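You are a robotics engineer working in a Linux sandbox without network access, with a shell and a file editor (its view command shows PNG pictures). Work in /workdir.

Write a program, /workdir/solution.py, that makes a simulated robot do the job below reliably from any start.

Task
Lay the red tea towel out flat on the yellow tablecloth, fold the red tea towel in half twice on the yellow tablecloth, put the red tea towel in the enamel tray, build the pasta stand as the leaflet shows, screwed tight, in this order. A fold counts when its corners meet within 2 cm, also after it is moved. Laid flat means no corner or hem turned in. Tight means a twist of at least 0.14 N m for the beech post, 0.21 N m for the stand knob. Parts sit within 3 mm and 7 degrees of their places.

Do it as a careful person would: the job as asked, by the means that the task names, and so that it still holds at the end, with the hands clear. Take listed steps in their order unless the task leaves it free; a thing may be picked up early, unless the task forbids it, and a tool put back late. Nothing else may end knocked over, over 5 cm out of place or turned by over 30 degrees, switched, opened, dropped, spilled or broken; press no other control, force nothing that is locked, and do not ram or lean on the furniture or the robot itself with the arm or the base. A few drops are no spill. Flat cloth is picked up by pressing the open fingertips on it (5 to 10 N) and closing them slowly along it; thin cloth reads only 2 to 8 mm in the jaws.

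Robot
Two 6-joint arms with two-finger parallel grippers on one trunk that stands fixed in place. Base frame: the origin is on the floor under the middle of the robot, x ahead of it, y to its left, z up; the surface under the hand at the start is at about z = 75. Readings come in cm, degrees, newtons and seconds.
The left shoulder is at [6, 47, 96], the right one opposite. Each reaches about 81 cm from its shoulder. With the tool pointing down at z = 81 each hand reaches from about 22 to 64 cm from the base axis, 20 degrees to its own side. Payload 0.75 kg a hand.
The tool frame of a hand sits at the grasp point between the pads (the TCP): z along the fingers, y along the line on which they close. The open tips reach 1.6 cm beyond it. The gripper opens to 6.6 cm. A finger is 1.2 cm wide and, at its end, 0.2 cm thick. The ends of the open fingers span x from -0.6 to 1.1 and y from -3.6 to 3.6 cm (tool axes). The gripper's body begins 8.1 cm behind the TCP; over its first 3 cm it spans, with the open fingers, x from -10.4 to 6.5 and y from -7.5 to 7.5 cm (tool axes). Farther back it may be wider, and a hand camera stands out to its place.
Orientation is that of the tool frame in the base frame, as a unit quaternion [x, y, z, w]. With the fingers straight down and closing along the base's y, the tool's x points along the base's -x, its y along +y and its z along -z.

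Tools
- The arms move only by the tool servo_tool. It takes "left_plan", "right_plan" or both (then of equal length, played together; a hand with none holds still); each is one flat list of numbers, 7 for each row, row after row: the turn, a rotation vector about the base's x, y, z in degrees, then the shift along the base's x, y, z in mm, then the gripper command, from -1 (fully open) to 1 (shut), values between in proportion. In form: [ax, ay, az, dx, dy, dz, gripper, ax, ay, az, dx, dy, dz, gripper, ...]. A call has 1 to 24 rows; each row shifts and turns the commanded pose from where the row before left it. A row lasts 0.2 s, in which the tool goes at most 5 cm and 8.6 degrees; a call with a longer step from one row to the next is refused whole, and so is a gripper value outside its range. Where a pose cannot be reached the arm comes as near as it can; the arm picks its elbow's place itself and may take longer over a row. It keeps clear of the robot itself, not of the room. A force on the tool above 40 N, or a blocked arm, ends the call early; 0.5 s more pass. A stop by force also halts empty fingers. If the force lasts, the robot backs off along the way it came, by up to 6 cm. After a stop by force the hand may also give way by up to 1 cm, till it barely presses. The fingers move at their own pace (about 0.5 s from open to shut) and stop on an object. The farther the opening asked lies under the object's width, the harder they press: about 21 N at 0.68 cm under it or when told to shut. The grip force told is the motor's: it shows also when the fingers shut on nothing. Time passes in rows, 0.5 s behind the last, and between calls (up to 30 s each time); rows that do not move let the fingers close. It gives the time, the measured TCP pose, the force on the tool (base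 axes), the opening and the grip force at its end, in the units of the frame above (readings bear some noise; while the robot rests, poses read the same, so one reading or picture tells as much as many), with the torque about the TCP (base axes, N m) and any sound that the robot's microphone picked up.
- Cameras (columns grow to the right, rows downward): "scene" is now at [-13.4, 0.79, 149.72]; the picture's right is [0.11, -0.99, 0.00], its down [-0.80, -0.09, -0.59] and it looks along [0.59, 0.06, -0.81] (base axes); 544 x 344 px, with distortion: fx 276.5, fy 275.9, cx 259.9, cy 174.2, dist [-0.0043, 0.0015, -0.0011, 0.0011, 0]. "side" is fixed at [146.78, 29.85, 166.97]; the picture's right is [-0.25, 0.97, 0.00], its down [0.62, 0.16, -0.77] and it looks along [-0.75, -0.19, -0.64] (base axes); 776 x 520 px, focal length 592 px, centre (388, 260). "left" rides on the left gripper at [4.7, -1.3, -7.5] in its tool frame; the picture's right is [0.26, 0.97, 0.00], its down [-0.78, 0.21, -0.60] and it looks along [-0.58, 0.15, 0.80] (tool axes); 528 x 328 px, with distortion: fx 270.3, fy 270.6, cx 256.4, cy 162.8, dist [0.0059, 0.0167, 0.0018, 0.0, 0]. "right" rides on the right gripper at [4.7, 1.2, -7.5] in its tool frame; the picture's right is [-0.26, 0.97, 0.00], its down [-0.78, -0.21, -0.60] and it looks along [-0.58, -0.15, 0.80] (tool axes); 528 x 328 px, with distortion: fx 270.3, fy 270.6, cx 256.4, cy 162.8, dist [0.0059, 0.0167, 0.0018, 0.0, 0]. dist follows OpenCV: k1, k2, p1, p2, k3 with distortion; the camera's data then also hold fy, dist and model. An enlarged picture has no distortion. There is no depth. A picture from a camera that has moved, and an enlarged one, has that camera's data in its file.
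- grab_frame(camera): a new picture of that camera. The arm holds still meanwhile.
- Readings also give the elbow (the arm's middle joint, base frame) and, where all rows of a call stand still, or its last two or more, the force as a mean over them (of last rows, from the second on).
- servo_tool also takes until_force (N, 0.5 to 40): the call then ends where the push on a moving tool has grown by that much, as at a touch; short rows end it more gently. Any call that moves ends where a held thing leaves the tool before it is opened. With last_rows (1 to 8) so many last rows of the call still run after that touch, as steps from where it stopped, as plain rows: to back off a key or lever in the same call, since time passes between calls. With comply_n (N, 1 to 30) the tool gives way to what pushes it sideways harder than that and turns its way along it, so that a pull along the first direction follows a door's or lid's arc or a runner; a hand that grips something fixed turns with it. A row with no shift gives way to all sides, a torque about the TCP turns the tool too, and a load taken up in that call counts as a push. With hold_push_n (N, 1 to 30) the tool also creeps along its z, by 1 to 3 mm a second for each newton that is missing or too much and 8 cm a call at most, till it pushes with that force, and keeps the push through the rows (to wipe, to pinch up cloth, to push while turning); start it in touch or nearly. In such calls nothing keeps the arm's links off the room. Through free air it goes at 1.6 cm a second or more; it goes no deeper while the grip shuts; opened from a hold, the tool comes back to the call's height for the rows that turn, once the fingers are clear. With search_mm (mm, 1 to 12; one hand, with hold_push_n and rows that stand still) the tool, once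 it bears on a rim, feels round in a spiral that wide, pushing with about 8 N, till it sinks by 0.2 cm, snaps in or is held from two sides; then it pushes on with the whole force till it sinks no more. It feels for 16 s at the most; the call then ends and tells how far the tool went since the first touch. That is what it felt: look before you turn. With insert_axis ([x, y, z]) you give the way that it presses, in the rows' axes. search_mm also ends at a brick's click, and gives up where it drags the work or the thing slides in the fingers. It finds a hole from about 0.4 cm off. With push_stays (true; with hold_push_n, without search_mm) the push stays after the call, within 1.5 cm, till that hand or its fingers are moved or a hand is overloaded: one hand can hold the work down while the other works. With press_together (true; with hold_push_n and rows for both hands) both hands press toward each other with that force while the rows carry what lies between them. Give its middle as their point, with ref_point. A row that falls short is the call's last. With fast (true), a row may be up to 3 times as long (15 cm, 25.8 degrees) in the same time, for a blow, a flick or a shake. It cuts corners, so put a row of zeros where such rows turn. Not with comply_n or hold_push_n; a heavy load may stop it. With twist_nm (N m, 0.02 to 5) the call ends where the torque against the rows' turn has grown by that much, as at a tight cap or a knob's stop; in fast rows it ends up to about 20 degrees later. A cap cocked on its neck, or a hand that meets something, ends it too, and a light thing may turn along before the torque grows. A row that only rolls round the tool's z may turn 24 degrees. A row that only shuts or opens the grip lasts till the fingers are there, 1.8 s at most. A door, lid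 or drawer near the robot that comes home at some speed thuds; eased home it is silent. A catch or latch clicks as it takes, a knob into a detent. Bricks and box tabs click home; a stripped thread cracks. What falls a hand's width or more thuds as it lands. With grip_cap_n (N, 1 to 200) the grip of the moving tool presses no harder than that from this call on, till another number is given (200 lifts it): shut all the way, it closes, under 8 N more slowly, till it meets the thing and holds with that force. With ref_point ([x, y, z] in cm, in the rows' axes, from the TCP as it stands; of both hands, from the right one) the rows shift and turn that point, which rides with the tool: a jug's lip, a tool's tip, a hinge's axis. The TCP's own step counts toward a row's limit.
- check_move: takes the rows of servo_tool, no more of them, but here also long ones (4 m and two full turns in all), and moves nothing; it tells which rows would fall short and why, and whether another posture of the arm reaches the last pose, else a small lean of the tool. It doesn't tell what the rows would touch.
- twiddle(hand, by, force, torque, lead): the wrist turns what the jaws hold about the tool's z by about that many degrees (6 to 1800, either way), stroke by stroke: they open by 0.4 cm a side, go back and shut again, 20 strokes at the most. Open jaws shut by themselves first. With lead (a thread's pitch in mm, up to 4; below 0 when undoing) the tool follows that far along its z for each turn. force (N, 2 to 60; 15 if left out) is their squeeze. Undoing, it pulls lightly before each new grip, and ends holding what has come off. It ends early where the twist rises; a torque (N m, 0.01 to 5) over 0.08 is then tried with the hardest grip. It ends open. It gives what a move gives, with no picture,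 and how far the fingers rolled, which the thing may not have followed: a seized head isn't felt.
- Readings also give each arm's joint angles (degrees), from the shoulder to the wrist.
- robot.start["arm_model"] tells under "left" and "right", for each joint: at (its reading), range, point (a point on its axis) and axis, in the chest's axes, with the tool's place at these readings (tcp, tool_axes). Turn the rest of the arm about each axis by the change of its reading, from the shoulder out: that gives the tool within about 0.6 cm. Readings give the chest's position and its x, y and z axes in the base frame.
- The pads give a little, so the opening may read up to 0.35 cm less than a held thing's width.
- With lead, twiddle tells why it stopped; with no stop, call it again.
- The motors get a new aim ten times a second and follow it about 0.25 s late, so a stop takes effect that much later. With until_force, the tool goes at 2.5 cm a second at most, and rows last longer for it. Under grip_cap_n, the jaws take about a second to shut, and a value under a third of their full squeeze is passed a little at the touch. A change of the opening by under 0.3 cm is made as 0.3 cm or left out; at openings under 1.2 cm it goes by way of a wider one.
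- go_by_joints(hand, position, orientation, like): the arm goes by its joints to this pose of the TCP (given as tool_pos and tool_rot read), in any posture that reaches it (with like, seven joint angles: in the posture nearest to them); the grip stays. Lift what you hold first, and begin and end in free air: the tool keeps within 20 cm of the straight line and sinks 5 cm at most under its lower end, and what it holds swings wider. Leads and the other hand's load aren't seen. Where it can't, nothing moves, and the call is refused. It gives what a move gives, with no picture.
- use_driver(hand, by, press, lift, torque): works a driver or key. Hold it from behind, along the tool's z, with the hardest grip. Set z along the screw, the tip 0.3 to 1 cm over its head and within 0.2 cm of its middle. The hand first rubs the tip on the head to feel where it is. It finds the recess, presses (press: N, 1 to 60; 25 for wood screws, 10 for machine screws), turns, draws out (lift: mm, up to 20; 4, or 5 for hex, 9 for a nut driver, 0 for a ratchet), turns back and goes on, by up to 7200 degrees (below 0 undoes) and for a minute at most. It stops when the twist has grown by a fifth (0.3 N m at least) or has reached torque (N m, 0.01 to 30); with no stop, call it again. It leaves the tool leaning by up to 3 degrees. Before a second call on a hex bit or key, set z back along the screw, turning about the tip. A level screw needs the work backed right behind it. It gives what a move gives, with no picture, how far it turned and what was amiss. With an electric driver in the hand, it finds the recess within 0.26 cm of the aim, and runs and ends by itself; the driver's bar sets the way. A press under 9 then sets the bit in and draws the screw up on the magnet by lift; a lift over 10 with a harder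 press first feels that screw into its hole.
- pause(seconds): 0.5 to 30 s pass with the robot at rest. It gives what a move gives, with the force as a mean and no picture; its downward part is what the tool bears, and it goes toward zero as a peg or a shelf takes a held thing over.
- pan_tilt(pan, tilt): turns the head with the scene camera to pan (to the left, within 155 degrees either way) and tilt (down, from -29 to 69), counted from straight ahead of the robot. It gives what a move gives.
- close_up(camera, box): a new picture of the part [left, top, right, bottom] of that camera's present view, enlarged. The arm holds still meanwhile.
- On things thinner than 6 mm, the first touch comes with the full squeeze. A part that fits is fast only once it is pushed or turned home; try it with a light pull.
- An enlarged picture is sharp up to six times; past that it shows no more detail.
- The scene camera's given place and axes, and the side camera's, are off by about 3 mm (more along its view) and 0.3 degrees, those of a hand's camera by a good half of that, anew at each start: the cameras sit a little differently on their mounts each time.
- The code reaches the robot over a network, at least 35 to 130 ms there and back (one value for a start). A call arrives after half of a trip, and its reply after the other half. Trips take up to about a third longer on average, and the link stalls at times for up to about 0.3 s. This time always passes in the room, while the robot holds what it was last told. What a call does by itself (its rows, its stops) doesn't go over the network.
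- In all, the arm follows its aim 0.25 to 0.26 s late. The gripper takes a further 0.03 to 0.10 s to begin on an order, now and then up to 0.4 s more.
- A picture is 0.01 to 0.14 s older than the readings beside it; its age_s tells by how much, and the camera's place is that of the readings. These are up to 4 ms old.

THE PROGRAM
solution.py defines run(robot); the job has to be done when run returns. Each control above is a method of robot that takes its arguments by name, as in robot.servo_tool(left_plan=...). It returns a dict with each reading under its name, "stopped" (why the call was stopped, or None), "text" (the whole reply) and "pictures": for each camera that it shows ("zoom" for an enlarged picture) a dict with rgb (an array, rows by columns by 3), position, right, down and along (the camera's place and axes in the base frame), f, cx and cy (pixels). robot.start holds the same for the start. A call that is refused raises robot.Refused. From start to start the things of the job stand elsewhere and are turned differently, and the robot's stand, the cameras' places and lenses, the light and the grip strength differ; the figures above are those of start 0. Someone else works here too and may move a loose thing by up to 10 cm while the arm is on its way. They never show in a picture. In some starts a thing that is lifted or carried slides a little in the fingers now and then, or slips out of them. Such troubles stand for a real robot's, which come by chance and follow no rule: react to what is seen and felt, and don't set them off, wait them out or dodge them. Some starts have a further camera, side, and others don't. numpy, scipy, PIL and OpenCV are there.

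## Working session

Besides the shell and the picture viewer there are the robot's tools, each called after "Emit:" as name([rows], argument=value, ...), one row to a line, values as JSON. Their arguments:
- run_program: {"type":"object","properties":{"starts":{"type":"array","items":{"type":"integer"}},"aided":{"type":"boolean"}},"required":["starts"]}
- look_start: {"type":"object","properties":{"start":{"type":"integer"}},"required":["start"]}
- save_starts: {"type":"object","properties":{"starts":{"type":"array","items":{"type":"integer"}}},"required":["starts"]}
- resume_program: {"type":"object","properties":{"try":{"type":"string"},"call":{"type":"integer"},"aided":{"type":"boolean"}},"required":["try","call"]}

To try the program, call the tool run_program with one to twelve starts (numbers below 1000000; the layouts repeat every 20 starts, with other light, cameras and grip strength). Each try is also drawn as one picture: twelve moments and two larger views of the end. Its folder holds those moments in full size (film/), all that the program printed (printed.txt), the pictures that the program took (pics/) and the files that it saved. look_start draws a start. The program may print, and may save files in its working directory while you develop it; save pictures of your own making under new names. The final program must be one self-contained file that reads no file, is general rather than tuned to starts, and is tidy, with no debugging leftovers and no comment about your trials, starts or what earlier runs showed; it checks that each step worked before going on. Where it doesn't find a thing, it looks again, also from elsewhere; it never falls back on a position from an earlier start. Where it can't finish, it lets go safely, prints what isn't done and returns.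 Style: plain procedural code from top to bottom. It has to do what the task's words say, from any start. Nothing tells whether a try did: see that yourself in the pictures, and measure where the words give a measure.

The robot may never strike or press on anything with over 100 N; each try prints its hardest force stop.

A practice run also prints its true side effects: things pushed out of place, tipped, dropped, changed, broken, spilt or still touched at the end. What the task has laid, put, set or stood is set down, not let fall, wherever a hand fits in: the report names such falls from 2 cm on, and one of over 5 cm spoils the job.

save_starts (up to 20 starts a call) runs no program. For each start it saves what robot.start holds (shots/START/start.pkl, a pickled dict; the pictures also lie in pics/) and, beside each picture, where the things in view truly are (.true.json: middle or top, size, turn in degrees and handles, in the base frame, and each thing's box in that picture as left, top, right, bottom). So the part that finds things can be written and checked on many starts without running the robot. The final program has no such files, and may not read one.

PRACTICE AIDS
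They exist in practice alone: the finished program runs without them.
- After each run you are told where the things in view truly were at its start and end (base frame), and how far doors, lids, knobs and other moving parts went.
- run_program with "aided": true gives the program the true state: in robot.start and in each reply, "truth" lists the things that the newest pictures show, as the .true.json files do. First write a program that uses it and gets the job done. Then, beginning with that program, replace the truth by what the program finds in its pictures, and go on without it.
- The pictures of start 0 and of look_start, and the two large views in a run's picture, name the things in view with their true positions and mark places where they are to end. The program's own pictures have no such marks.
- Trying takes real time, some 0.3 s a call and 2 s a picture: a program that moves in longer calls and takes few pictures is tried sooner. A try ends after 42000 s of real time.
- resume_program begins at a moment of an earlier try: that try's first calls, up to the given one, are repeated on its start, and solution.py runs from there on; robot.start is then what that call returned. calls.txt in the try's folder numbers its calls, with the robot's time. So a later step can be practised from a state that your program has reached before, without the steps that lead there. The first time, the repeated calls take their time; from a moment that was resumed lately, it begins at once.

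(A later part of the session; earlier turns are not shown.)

```bash
cd /workdir && cat src/stand.py
```

```text
# ---------------------------------------------------------------- handling the parts

WIDTH = dict(foot=0.8, post=2.2, hub=2 * FACE, washer=2.6, knob=3.0, rod=1.0)  # between the fingers
BOARD = 0.9  # the height of the board on which the kit is laid out


def find(name):
    """Searches the table for a part that is not where it was, from several head positions."""
    kind = kind_of(name)
    park(*(hand for hand in HANDS if not holds(hand) or S["held"][hand][0] != "stand"), height=TABLE + 31 * bool(S["built"]))
    for pan, tilt in ((None, None), (-15, 58), (25, 58), (0, 40)):
        if pan is not None:
            point_head(pan, tilt)
        others = [pose for other, pose in S["parts"].items() if kind_of(other) == kind]
        found = search(table_views(), kind, 1, others) or search(table_views(), kind)
        if found:
            break
    if pan is not None:
        point_head(*HEAD)
    need(found, f"the {kind} is not found")
    S["parts"] = {other: pose for other, pose in S["parts"].items() if kind_of(other) != kind or not overlap(kind, pose, found[0])}
    S["parts"][name] = found[0]
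    S["strays"].add(name)


def spot(hand, name):
    """Corrects the place of a part by a picture of the hand's camera, and tells whether it is there.

    Of a part that has strayed only the scene camera's line of sight is known: it may lie on the board or beside it.
    """
    kind, (p, R), eye = kind_of(name), S["parts"][name], S["lens"]["scene"]["eye"]
    pic, lowest = look(hand, extent(kind, p, R), 3), TABLE + WIDTH[kind] / 2 * (kind in LYING)
    levels = {p[2], lowest, lowest + BOARD} if name in S["strays"] else {p[2]}
    fits = []
    for start in (eye + (p - eye) * (z - eye[2]) / (p[2] - eye[2]) for z in levels):
        for turn in (0, 15, -15) if kind == "hub" else (0,):
            seen, axes, share = refine([pic], kind, start, rot(turn * UP) @ R, 0.8, covers=known_shapes(name))
            fits.append((share - 0.2 * norm(seen - start), share, seen, axes))
    _, share, seen, axes = max(fits, key=lambda f: f[0])
    log('spot', name, seen, seen - p, rotvec(axes @ R.T), share)
    S["parts"][name] = seen, axes
    S["strays"].discard(name)
    return share > 0.8 * CLEAR[kind]


def take(hand, name, grasp, opening, within=0.1, height=11):
    """Picks a part up; grasp gives the tool's pose for the part's."""
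    if name not in S["parts"]:
        find(name)
    p, R = grasp(*S["parts"][name])
    travel({hand: (drawn_in(hand, p - 7 * R[:, 2], R), R)}, TABLE + height, opening=OPEN)
    there = spot(hand, name)
    at, turned = S["parts"].pop(name)
    need(there, f"the {kind_of(name)} is not where it was")
    p, R = grasp(at, turned)
    move(hand, p - 3 * R[:, 2], R, opening=opening)
    settle(hand, p - 3 * R[:, 2], R, 0.25, tries=2)
    if not move(hand, p, R, step=1.2)["stopped"]:
        settle(hand, p, R, within, tries=3)
        here, axes = pose(hand)
        S["held"][hand] = name, R.T @ (at - p) + axes.T @ (p - here) * (1, 0, 1), R.T @ turned
        grip(hand, 0)
        log('take', name, axes.T @ (here - p), rotvec(axes @ R.T), S["force"][hand], S["opening"][hand])
    if not holds(hand):
        release(hand)
        raise Failed(f"the fingers miss the {kind_of(name)}")


def holds(hand):
    """Whether the fingers are as far apart as the part that they should hold."""
    name = S["held"].get(hand, [""])[0]
    return bool(name) and abs(S["opening"][hand] - WIDTH.get(kind_of(name), WIDTH["knob"]) + 0.15) < 0.35


def held_pose(hand):
    (p, R), (_, at, turned) = pose(hand), S["held"][hand]
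    return p + R @ at, R @ turned


def holding_at(hand, p, R):
    """The tool pose that brings the held part to p, turned as the tool is at R."""
    return p - R @ S["held"][hand][1], R


def release(hand, by=1.6):
    """Opens the fingers and draws them back."""
    S["held"].pop(hand, None)
    grip(hand, min(max(S["opening"][hand] + by, 2.5), OPEN))
    shift(hand, -5 * pose(hand)[1][:, 2], step=1.5, rest=0)


def set_down(hand, p, R):
    """Lowers the held part till it stands at p, and lets go."""
    name, goal = S["held"][hand][0], holding_at(hand, p, R)[0]
    reach({hand: (goal + 0.9 * UP, R)}, 0.3, 1.5)
    for _ in range(6):
        before = pose(hand)[0][2]
        shift(hand, min(goal[2] - before, -0.3) * UP, step=0.5)
        log('  down', pose(hand)[0] - goal, S["force"][hand])
        if pose(hand)[0][2] < goal[2] + 0.06 or before - 0.08 < pose(hand)[0][2] < goal[2] + 0.35:
            break
    here, turned = held_pose(hand)
    S["parts"][name] = at_height(here, p[2]), turn_onto(turned[:, 2], UP) @ turned
    release(hand)


def outward(hand, p):
    return bearing(p - shoulder(hand))


def leaning(hand, point, R, toward, spare=2.0, grip_point=ORIGIN):
    """The tool pose with grip_point (tool axes) at point, leaning from R toward a heading as far as the reach asks."""
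    for lean in range(0, 80, 2):
        axes = rot(lean * heading(toward - 90)) @ R
        if norm(point - axes @ (grip_point + 20 * UP) - shoulder(hand)) < REACH - spare:
            break
    return point - axes @ grip_point, axes


def fit_held(hand, pics, loose, swings=(0,)):
    """Corrects how the part lies in the hand by pictures of it; it may have slid, or swung round the closing line by one of swings."""
    name, (p, R), (here, axes) = S["held"][hand][0], held_pose(hand), pose(hand)
    shapes, covers, pivot, best = SHAPES[kind_of(name)], known_shapes(), here + 0.8 * axes[:, 2], (p, R, 0.0)
    for reach, swing in ((reach, swing) for reach in (0.7, 1.8) for swing in swings):
        turn = rot(swing * axes[:, 1])
        found = fit(pics, shapes, pivot + turn @ (p - pivot), turn @ R, loose, reach, covers, axes)[:3]
        best = max(best, found, key=lambda f: f[2] - 0.05 * norm(f[0] - p))
        if best[2] > CLEAR[kind_of(name)] + 0.08 * (reach < 1 and swing != swings[-1]):
            break
    seen, R, share, _ = fit(pics, shapes, *best[:2], loose, 0.3, covers, axes)
    log('held', name, seen - foot(), 'by', axes.T @ (seen - p), 'at', axes.T @ (seen - here), 'axis', axes.T @ R[:, 2], 'tilt', angle(R[:, 2], UP), share)
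    if share > 0.65 * CLEAR[kind_of(name)]:
        S["held"][hand] = name, axes.T @ (seen - here), axes.T @ R
    return share > 0.65 * CLEAR[kind_of(name)]


def see_held(hand, cameras, loose, swings):
    kind = kind_of(S["held"][hand][0])
    pics = [look(camera, extent(kind, *held_pose(hand)), 1.5 + 0.2 * max(swings)) for camera in cameras]
    need(holds(hand) and fit_held(hand, pics, loose, swings), f"the {kind} is not seen in the {hand} hand")


def line_up(hand, p, axis, within=0.06):
    """Brings the held part to p, and its axis along axis."""
    R, at = turn_onto(held_pose(hand)[1][:, 2], axis) @ pose(hand)[1], S["held"][hand][1]
    if norm(p - R @ at - pose(hand)[0]) > 0.5:
        move(hand, p - R @ at, R, step=1.2)
    return settle(hand, p - R @ at, R, within, at, along=axis)


def roll(hand, by, step=23.5, **options):
    """Turns the tool about its own axis by the last joint alone; tells how far it went, and whether it was stopped."""
    n, before = min(int(abs(by) / step) + 1, 24), S["q"][hand][5]
    rows = row((ORIGIN, LEVEL), (ORIGIN, rot(S["aim"][hand][:, 2] * by / n)), S["grip"][hand]) * n
    reply = call("servo_tool", **{hand + "_plan": rows}, **options)
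    log('  roll', by, before - S["q"][hand][5], reply[hand + "_moment"], S["force"][hand], pose(hand)[0], rotvec(turn_onto(pose(hand)[1][:, 2], -UP)), S["opening"][hand])
    return before - S["q"][hand][5], bool(reply["stopped"])


def wind_to(hand, joint):
    """Rolls the free hand till its last joint has that angle; after this it is known exactly how the tool is aimed."""
    q = np.r_[S["q"][hand][:5], joint] - SAG
    p, R, _ = forward(hand, q)
    call("go_by_joints", hand=hand, position=p.tolist(), orientation=Rotation.from_matrix(R).as_quat().tolist(), like=np.insert(q, 2, 0).tolist())
    S["aim"][hand], S["slack"][hand] = R, np.zeros(6)


# ---------------------------------------------------------------- seeing the stand

ENTRY = dict(post=3.4, hub=24.35, washer=25.9, knob=25.9)  # the height over the table at which a part meets what it goes on
SEAT = dict(post=2.2, hub=22.2, washer=24.4, knob=24.8)  # and the height at which it ends
THREAD = 0.55  # how much higher a threaded part stands before it is turned
HOLES = SEAT["hub"] + 1.1
ROD, SOCKET, DROOP = 7.25, 1.63, 1.7  # half the length of a rod, how deep it goes into the hub, and how far it then hangs


def foot():
    return S["parts"]["foot"][0]


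def stand_yaw():
    return bearing(S["parts"]["foot"][1][:, 0])


def place_stand(p, yaw):
    S["parts"]["foot"] = at_height(p, TABLE), rot(yaw * UP)


def fit_stand(pic, height, covers=(), turns=(0,), reach=0.8):
    """Where a picture shows the stand, judged at that height, its yaw, and the share of its outline found; the hub may have turned by one of turns."""
    (p, R), best = S["parts"]["foot"], None
    shapes = placed(shapes_of("foot"), -height * UP, LEVEL)
    for turn in turns:
        found = fit([pic], shapes, p + height * UP, rot(turn * UP) @ R, (0.6, 0.6, 0.2, 0.5, 0.5, 4), reach, covers)[:3]
        best = max(best or found, found, key=lambda f: f[2])
        if best[2] > 0.75:
            break
    log('   stand', pic.get('hand'), best[0] - height * UP - p, bearing(best[1][:, 0]), angle(best[1][:, 2], UP), best[2])
    return best[0] - height * UP, bearing(best[1][:, 0]), best[2]


def spot_stand(height):
    """Corrects the place of the stand's top, which has that height, by the scene camera and then by the left hand's."""
    seen = False
    for camera, margin, turns, reach in (("scene", 7, (0, -9, 9, -18, 18), 1.8), ("left", 7, (0,), 0.4)):
        p, yaw, share = fit_stand(look(camera, [foot() + 2 * UP, foot() + (height - 3) * UP], margin), height, (), turns, reach)
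        if share > 0.5:
            place_stand(p, yaw)
            seen = True
    need(seen, "the stand is not seen")


def gauge(hand, cameras, point, margin, loose):
    """Corrects where the held part is believed to be, relative to the stand, by pictures that show both round point."""
    kind, pics = kind_of(S["held"][hand][0]), []
    for camera in cameras:
        pic = look(camera, point, margin)
        p, yaw, share = fit_stand(pic, point[2] - TABLE, placed(SHAPES[kind], *held_pose(hand)))
        if share > 0.45:
            place_stand(foot() if pics else p, yaw)
            pics.append(dict(pic, eye=pic["eye"] + foot() - p))
    swings = (0, 5, -5, 11, -11, 18, -18) if kind in LYING else (0,)
    need(holds(hand) and len(pics) > 1 and fit_held(hand, pics, loose, swings), f"the {kind} is not seen at the stand")


def socket(hole):
    """The mouth of one of the hub's eight holes, and the way into it."""
    out = heading(stand_yaw() + 45 * hole)
    return foot() + HOLES * UP + FACE * out, -out


def hanging(hole):
    """The axes of a rod in its hole; its own axis points outward."""
    return lying(stand_yaw() + 45 * hole) @ rot((0, DROOP, 0))


def note_rods():
    """Lets the rods that are in the hub count as things that hide others."""
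    p, R = S["parts"]["foot"]
    rods = [drum(socket(hole)[0], socket(hole)[0] + 13 * hanging(hole)[:, 2], 0.75, (0, 0), False) for hole in S["filled"]]
    S["built"] = [s for s in S["built"] if s["circles"] or s["lines"]] + placed(rods, -R.T @ p, R.T)


def see_rods():
    """For each hole, how clearly the scene camera shows a rod in it, from -1 to 1, and how far that rod stands out beyond its place."""
    pic = look("scene", foot() + HOLES * UP, 17)
    p, yaw, share = fit_stand(pic, HOLES, reach=1.5, turns=(0, -9, 9, -18, 18))
    need(share > 0.45, "the stand is not seen")
    place_stand(p, yaw)
    pic["eye"] = pic["eye"] + foot() - p
    covers = [s for s in placed(shapes_of("foot"), *S["parts"]["foot"]) if s["circles"] or s["lines"]]

    def shown(mouth, axis, low, high, rims=(0, 0)):
        _, pixels, normals = edges(pic, [drum(mouth + low * axis, mouth + high * axis, 0.5, rims)], covers, 2)
        return edge_strength(pic, pixels[:, None], normals[:, None])[0].mean() if len(pixels) > 5 else 0.3

    clear, out, end = np.zeros(8), np.zeros(8), 2 * ROD - SOCKET
    for hole in range(8):
        mouth, R = socket(hole)[0], hanging(hole)
        mouth, R, share, _ = fit([pic], stack((0.3, end - 0.5, 0.5, (0, 0))), mouth, R, (0.04, 0.04, 0, 1, 1, 0), 0.25, covers, R)
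        clear[hole] = np.clip(4 * share - 2, -1, 1) * (share > 0)
        out[hole] = max(np.arange(-0.6, 1.7, 0.05), key=lambda d: shown(mouth, R[:, 2], end + d - 1, end + d - 0.15, (0, 1))
                        - shown(mouth, R[:, 2], end + d + 0.15, end + d + 1))
    log('   see_rods', clear, out)
    return clear, out


# ---------------------------------------------------------------- building the stand

def building_site():
    """A bare place on the tablecloth where the left hand can work straight down and the right hand reaches the hub."""
    bare = table_map(look("scene", box_corners((22, 66), (0, 45), (TABLE,))), TABLE)["bare"].astype(np.uint8)
    room = cv2.distanceTransform(cv2.morphologyEx(bare, cv2.MORPH_CLOSE, disc(0.6)), cv2.DIST_L2, 5) * CELL
    points = places(np.dstack(np.indices(room.shape)))
    cost = np.linalg.norm(points - at_height(shoulder("left") + vec(36, -27, 0), TABLE), axis=-1) + 8 * np.maximum(8.7 - room, 0)
    return points[np.unravel_index(np.argmin(cost), cost.shape)]


def move_foot(site):
    """Lifts the foot by its stud to the building site; the arm rises only as it draws the load nearer."""
    take("left", "foot", lambda p, R: leaning("left", p + 2.35 * UP, tool(outward("left", p)), outward("left", p), 4.5, FINGERTIP), 3)
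    (p, R), toward = pose("left"), unit(at_height(site - pose("left")[0], 0))
    turned = rot(wrap(outward("left", site) - outward("left", p)) * UP) @ R
    path = [(p + 1.6 * UP + 0.3 * toward, R), (p + 3 * UP + 3 * toward, R), holding_at("left", site + 3.6 * UP, turned)]
    need(carry({"left": path}, 1.3, 0.3), "the foot has slipped")
    hs('moved')
    set_down("left", site, turned)
    p, yaw, share = fit_stand(look("scene", extent("foot", foot(), LEVEL), 3), 2, reach=2)
    if share < 0.45 or apart(p, site) > 3:
        del S["parts"]["foot"]
        raise Failed("the foot is not at its place")
    place_stand(p, 0)


def fetch_post():
    """The right hand picks the post up by its lower half and passes its top to the left hand."""
    if not holds("right"):
        take("right", "post", lambda p, R: leaning("right", p + 7.5 * R[:, 2], tool(bearing(R[:, 2])), bearing(R[:, 2]) + 90, 1.5, 0.5 * UP), 3.7)
        rise(["right"], TABLE + 12, 2.5)
    meeting = shoulder("right") + vec(30, 50, -3)
    way = outward("right", meeting)
    travel({"right": (meeting, tool(way, 45))}, TABLE + 16, 3.5)
    see_held("right", ["scene"], (0.5, 0.1, 0.2, 0.5, 3, 0.5), (0, 4, -4, 8, -8, 12, 16, 20))

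    def top(back):
        p, R = held_pose("right")
        return p + (18.9 + back) * R[:, 2], turn_onto(UP, R[:, 2]) @ tool(way - 90)

    travel({"left": top(9)}, TABLE + 30, opening=OPEN)
    see_held("right", ["left", "scene"], (0.4, 0.4, 0.4, 2, 3, 2), (0, -3, 3))
    move("left", *top(3), opening=4.5)
    settle("left", *top(3), 0.25, tries=2)
    move("left", *top(0), step=1.2)
    settle("left", *top(0), 0.08)
    (p, R), (here, axes) = held_pose("right"), pose("left")
    S["held"]["left"] = "post", axes.T @ (p - here), axes.T @ R
    grip("left", 0)
    if not holds("left"):
        release("left", 3)
        park("left", height=TABLE + 40)
        raise Failed("the left hand misses the post")
    release("right", 2.5)
    shift("right", -4 * heading(way), rest=0)


def pass_on(name, height, opening):
    """The right hand brings a small part to the place where the left can take it straight from above."""
    place = S["handy"]
    lean = angle(leaning("right", place + height * UP, tool(0), outward("right", place), 2.0, FINGERTIP)[1][:, 2], -UP)

    def grasp(p, R=None):
        return leaning("right", p + height * UP, tool(outward("right", p), lean), outward("right", p), 1.0, FINGERTIP)

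    if not holds("right"):
        take("right", name, grasp, opening)
    R = rot(wrap(outward("right", place) - outward("right", pose("right")[0])) * UP) @ pose("right")[1]
    travel({"right": holding_at("right", place + 3 * UP, R)}, TABLE + 9, 3.5)
    set_down("right", place, R)


def fetch(name):
    """The left hand takes a small part from above."""
    height, opening = dict(hub=(0.4, OPEN), washer=(0.1, 4), knob=(1.45, 4.5))[name]

    def grasp(p, R):
        yaw = outward("left", p) + 40
        yaw += wrap(bearing(R[:, 0]) - yaw, 45) * (name == "hub")
        return leaning("left", p + height * UP, tool(yaw), outward("left", p), 1.0, vec(0.2, 0, TIP))

    if name not in S["parts"] and not holds("right"):
        find(name)
    if holds("right") or apart(S["parts"][name][0], shoulder("left")) > 60:
        pass_on(name, height, opening)
    park("right")
    travel({"left": (drawn_in("left", at_height(S["parts"][name][0], TABLE + 30), tool(0)), tool(0))}, TABLE + 31)
    take("left", name, grasp, opening)


def put_on(name):
    """The left hand lowers its part onto the stand's axis, while the right hand's camera watches from the side."""
    entry, rest = ENTRY[name], SEAT[name] + THREAD * (name in ("post", "knob"))
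    loose = (0.3, 0.3, 0.3, *dict(post=(1, 1, 0), hub=(0.3, 1, 4)).get(name, ORIGIN))
    way, upright = outward("right", foot()), turn_onto(S["held"]["left"][2][:, 2], -UP)

    def seen():
        gauge("left", ("scene", "right", "left"), foot() + entry * UP, dict(post=7, hub=5).get(name, 4), loose)
        p, R = held_pose("left")
        return apart(p, foot()), p[2] - TABLE, angle(R[:, 2], UP)

    over = holding_at("left", foot() + (entry + 1.8) * UP, tool(40) @ upright)
    travel({"left": over}, over[0][2] + 2, 3.5)
    travel({"right": leaning("right", foot() + (entry + 1 + 4 * (name == "post")) * UP - 16 * heading(way), tool(way, 45), way)}, TABLE + 12, opening=OPEN)
    off, height, tilt = seen()
    for _ in range(5):
        for _ in range(4):
            line_up("left", foot() + (entry + 0.3) * UP, UP)
            off, height, tilt = seen()
            if off < 0.07 and tilt < 1.2:
                break
        shift("left", (max(entry - 0.6, rest - 0.1) - height) * UP, step=0.3)
        hs('down')
        off, height, tilt = seen()
        tp(name)
        if height < entry - 0.3 and off < 0.25 and tilt < 4:
            if height > rest + 0.1:
                shift("left", (rest - 0.1 - height) * UP, step=0.4)
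                hs('home')
            return
        shift("left", (entry + 0.6 - height) * UP, step=0.5)
    raise Failed(f"the {name} does not go on")


def seated(name):
    """Whether the scene camera shows a part on the stand at the height at which it belongs."""
    p = foot() + SEAT[name] * UP
    pic = look("scene", p + np.outer((-2, 3 + 20 * (name == "post")), UP), 4 + 4 * (name == "post"))
    seen, _, share = fit_stand(pic, SEAT[name], placed(SHAPES[name], p, S["parts"]["foot"][1]), reach=1.2)
    seen += SEAT[name] * UP
    fits = [fit([pic], SHAPES[name], seen + up * UP, S["parts"]["foot"][1], (0.04, 0.04, 0.4, 0.3, 0.3, 4), 0.2, known_shapes()) for up in (0, 0.5, 1)]
    at, _, found, _ = max(fits, key=lambda f: f[2])
    log('seated', name, at - seen, share, found)
    return at[2] - seen[2] < 0.3 and found > 0.5 * CLEAR[name]


def mount(name):
    """Brings a part and puts it on the stand."""
    if not holds("left"):
        fetch_post() if name == "post" else fetch(name)
    put_on(name)
    if name == "hub":
        place_stand(foot(), bearing(held_pose("left")[1][:, 0]))
    if name in ("hub", "washer"):
        release("left")
        need(seated(name), f"the {name} is not seated")
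    else:
        park("right")
    S["built"] = S["built"] + placed(SHAPES[name], SEAT[name] * UP, LEVEL)


def regrip(name, height, joint):
    """The left hand lets go of the stand's top, rolls till its last joint has that angle, and takes hold again, upright and leaning on it."""
    grip("left", WIDTH[name] + 1.6)
    wind_to("left", joint)
    for _ in range(2):
        spot_stand(height)
        R = turn_onto(pose("left")[1][:, 2], -UP) @ pose("left")[1]
        settle("left", foot() + height * UP - 0.12 * R[:, 0], R, 0.12, tries=4, along=0.8 * UP)
        bias("left", -4 * UP)
        if grip("left", 0) > WIDTH[name] - 0.5:
            S["held"]["left"] = "stand", ORIGIN, LEVEL
            return
        release("left", 4)
    raise Failed(f"the fingers miss the {name}")


def screw(name, height, torque):
    """Turns a part down its thread till it is snug; then presses the foot down, and turns on slowly till the twist is torque."""
    snug = False
    for _ in range(18):
        regrip(name, height, 0 if snug else 160)
        if not snug:
            snug = roll("left", 320, twist_nm=0.09)[1]
            look("scene", foot() + 13 * UP, 15); tp(name); tp('foot')
            continue
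        call("servo_tool", left_plan=still([0] * 5), hold_push_n=10, push_stays=True)
        hs('pressed')
        tight, snug = roll("left", 36, 1.5, twist_nm=torque, hold_push_n=10)[1], False
        text2(S["reply"])
        pushed("left", -UP)
        look("scene", foot() + 13 * UP, 15); tp('foot'); tp('post'); tp('knob')
        if tight:
            return
    raise Failed(f"the {name} does not get tight")


def hold_stand():
    """The left hand holds the stand by its knob, with its camera beside the hole that faces the right arm."""
    by = outward("right", foot()) + 55 - bearing(-pose("left")[1][:, 0])
    regrip("knob", SEAT["knob"] + 3.0, min(wrap(S["q"]["left"][5] + by - 90) + 90, 168))


def present(hole):
    """The left hand lifts the stand by its knob and turns it clockwise till the hole faces the right arm."""
    for _ in range(6):
        hold_stand()
        if S["filled"]:
            clear = see_rods()[0]
            steps = max(range(-3, 5), key=lambda k: clear[(np.array(S["filled"]) + k) % 8].sum() - 0.1 * abs(k))
            place_stand(foot(), stand_yaw() + 45 * steps)
        by = wrap(bearing(socket(hole)[1]) - outward("right", foot()) - 165) + 165
        if by < 15:
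            return
        p = pose("left")[0]
        bias("left", 9 * UP)
        move("left", p + 1.2 * UP, step=0.6, free=False)
        hs('lifted')
        place_stand(foot(), stand_yaw() - roll("left", min(by, 280), 15)[0])
        move("left", p - 0.1 * UP, step=0.4, free=False)
        bias("left", -4 * UP)
        hs('lowered')
    raise Failed("the stand does not turn")


def rod_tip(mouth, inward):
    """How far the tip of the held rod is past the mouth, and how far beside its axis."""
    p, R = held_pose("right")
    off = p + ROD * R[:, 2] - mouth
    return off @ inward, off - (off @ inward) * inward


def aim_rod(tip, axis, **options):
    """Moves the held rod's tip to a point, and turns the rod along axis."""
    R = turn_onto(held_pose("right")[1][:, 2], axis) @ pose("right")[1]
    move("right", *holding_at("right", tip - ROD * axis, R), **options)


def feed_rod(mouth, inward):
    """Steers the rod into the hole in short steps, so that no joint has to turn back, and tells whether it went in."""
    side, knob = np.cross(UP, inward), pose("left")[0]
    for _ in range(16):
        (depth, off), axis = rod_tip(mouth, inward), held_pose("right")[1][:, 2]
        yielded = (pose("left")[0] - knob) @ inward
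        log('  feed', depth, off @ side, off[2], angle(axis, inward), S["force"]["right"] @ inward, yielded)
        if yielded > 0.1 or depth > SOCKET + 0.4 or -0.45 < depth < -0.1 and norm(off) > 0.22 or not holds("right"):
            break
        kept = off if depth > -0.1 else (off @ side) * side * (abs(off @ side) < 0.04)
        step = 0.7 if 0.3 < depth < SOCKET - 0.6 else 0.35
        aim_rod(mouth + (depth + step) * inward + kept, inward if depth < -1 and angle(axis, inward) > 0.8 else axis, step=0.8, rest=0)
    return depth - yielded > SOCKET - 0.7


def fetch_rod():
    """The right hand takes the rod that lies nearest to the stand by its back end, with slanted fingers."""
    name = min((name for name in S["parts"] if kind_of(name) == "rod"), key=lambda name: apart(S["parts"][name][0], foot()), default="rod")
    if name not in S["parts"]:
        find(name)
    p, R = S["parts"][name]
    S["parts"][name] = p, lying(wrap(bearing(R[:, 2]) - outward("right", p), 180) + outward("right", p))

    def grasp(p, R):
        axes, low = tool(bearing(R[:, 2]), 43), p[2] < TABLE + USUAL["rod"] - 0.3
        return p - 3.5 * R[:, 2] - axes @ (vec(0.6, 0, 1.3) if low else vec(0.3, 0, 0.9)), axes

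    take("right", name, grasp, 2.8, 0.15)


def push_rod_home(hole, out):
    """The right hand's shut fingertips push in a rod that stands out by that much."""
    (mouth, inward), axis = socket(hole), hanging(hole)[:, 2]
    R = tool(bearing(inward), 43)
    end = mouth + (2 * ROD - SOCKET) * axis - R @ vec(0, 0, TIP)
    move("right", end + (out + 4) * axis, R, opening=0)
    for gap in np.linspace(out + 1.6, -0.2, 5):
        move("right", end + gap * axis, R, step=0.8, rest=0)
    shift("right", 4 * UP - 5 * inward, step=2, rest=0)


def insert_rod(hole):
    """The right hand slides a rod into a hole of the hub, which the left hand holds."""
    if not holds("right"):
        present(hole)
        fetch_rod()
    mouth, inward = socket(hole)
    travel({"right": holding_at("right", mouth - (ROD + 4.5) * inward, tool(bearing(inward), 43))}, TABLE + 16, 4)
    see_held("right", ["scene"], (0.4, 0.1, 0.3, 0.5, 4, 0.5), (0, 8, -8, 16, -16, 24, -24, 32, -32))
    aim_rod(mouth - 1.9 * inward, inward, step=1.2)
    gauge("right", ("scene", "left"), mouth - 3 * inward, 7, (0.3, 0.3, 0.3, 1.5, 1.5, 1.5))
    mouth, inward = socket(hole)
    if not feed_rod(mouth, inward):
        shift("right", -3 * inward, step=1)
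        raise Failed("a rod does not go into the hub")
    del S["held"]["right"]
    grip("right", 2.0)
    grip("right", 3.5)
    shift("right", 4.5 * UP - 7 * inward, step=2, rest=0)
    for _ in range(3):
        clear, out = (values[hole] for values in see_rods())
        tp('rod')
        need(clear > 0, "a rod has not stayed in the hub")
        if out < 0.22:
            break
        push_rod_home(hole, out)
    S["filled"].append(hole)
    note_rods()


def build_stand():
    S["handy"] = S["parts"]["hub"][0]
    park()
    attempt(move_foot, building_site())
    checkpoint('foot')
    attempt(mount, "post", tries=4)
    checkpoint('post')
    attempt(screw, "post", SEAT["post"] + 19.0, 0.2)
    checkpoint('tight')
    release("left")
    for name in ("hub", "washer", "knob"):
        attempt(mount, name, tries=4)
        checkpoint(name)
    attempt(screw, "knob", SEAT["knob"] + 3.25, 0.29)
    checkpoint('screwed')
    insert_rods()


def insert_rods():
    if not S["filled"]:
        spot_stand(HOLES)
        place_stand(foot(), outward("right", foot()) + 170 + (stand_yaw() - outward("right", foot()) - 170) % 45)
    for hole in (0, 2, 4, 6, 7, 1, 3, 5):
        if hole not in S["filled"]:
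            attempt(insert_rod, hole, tries=6)
            checkpoint('rod%d' % hole)
    release("left")
    park(height=TABLE + 31)
    clear, out = see_rods()
    tp('rod')
    need(clear.min() > -0.5, "a rod is missing")
```

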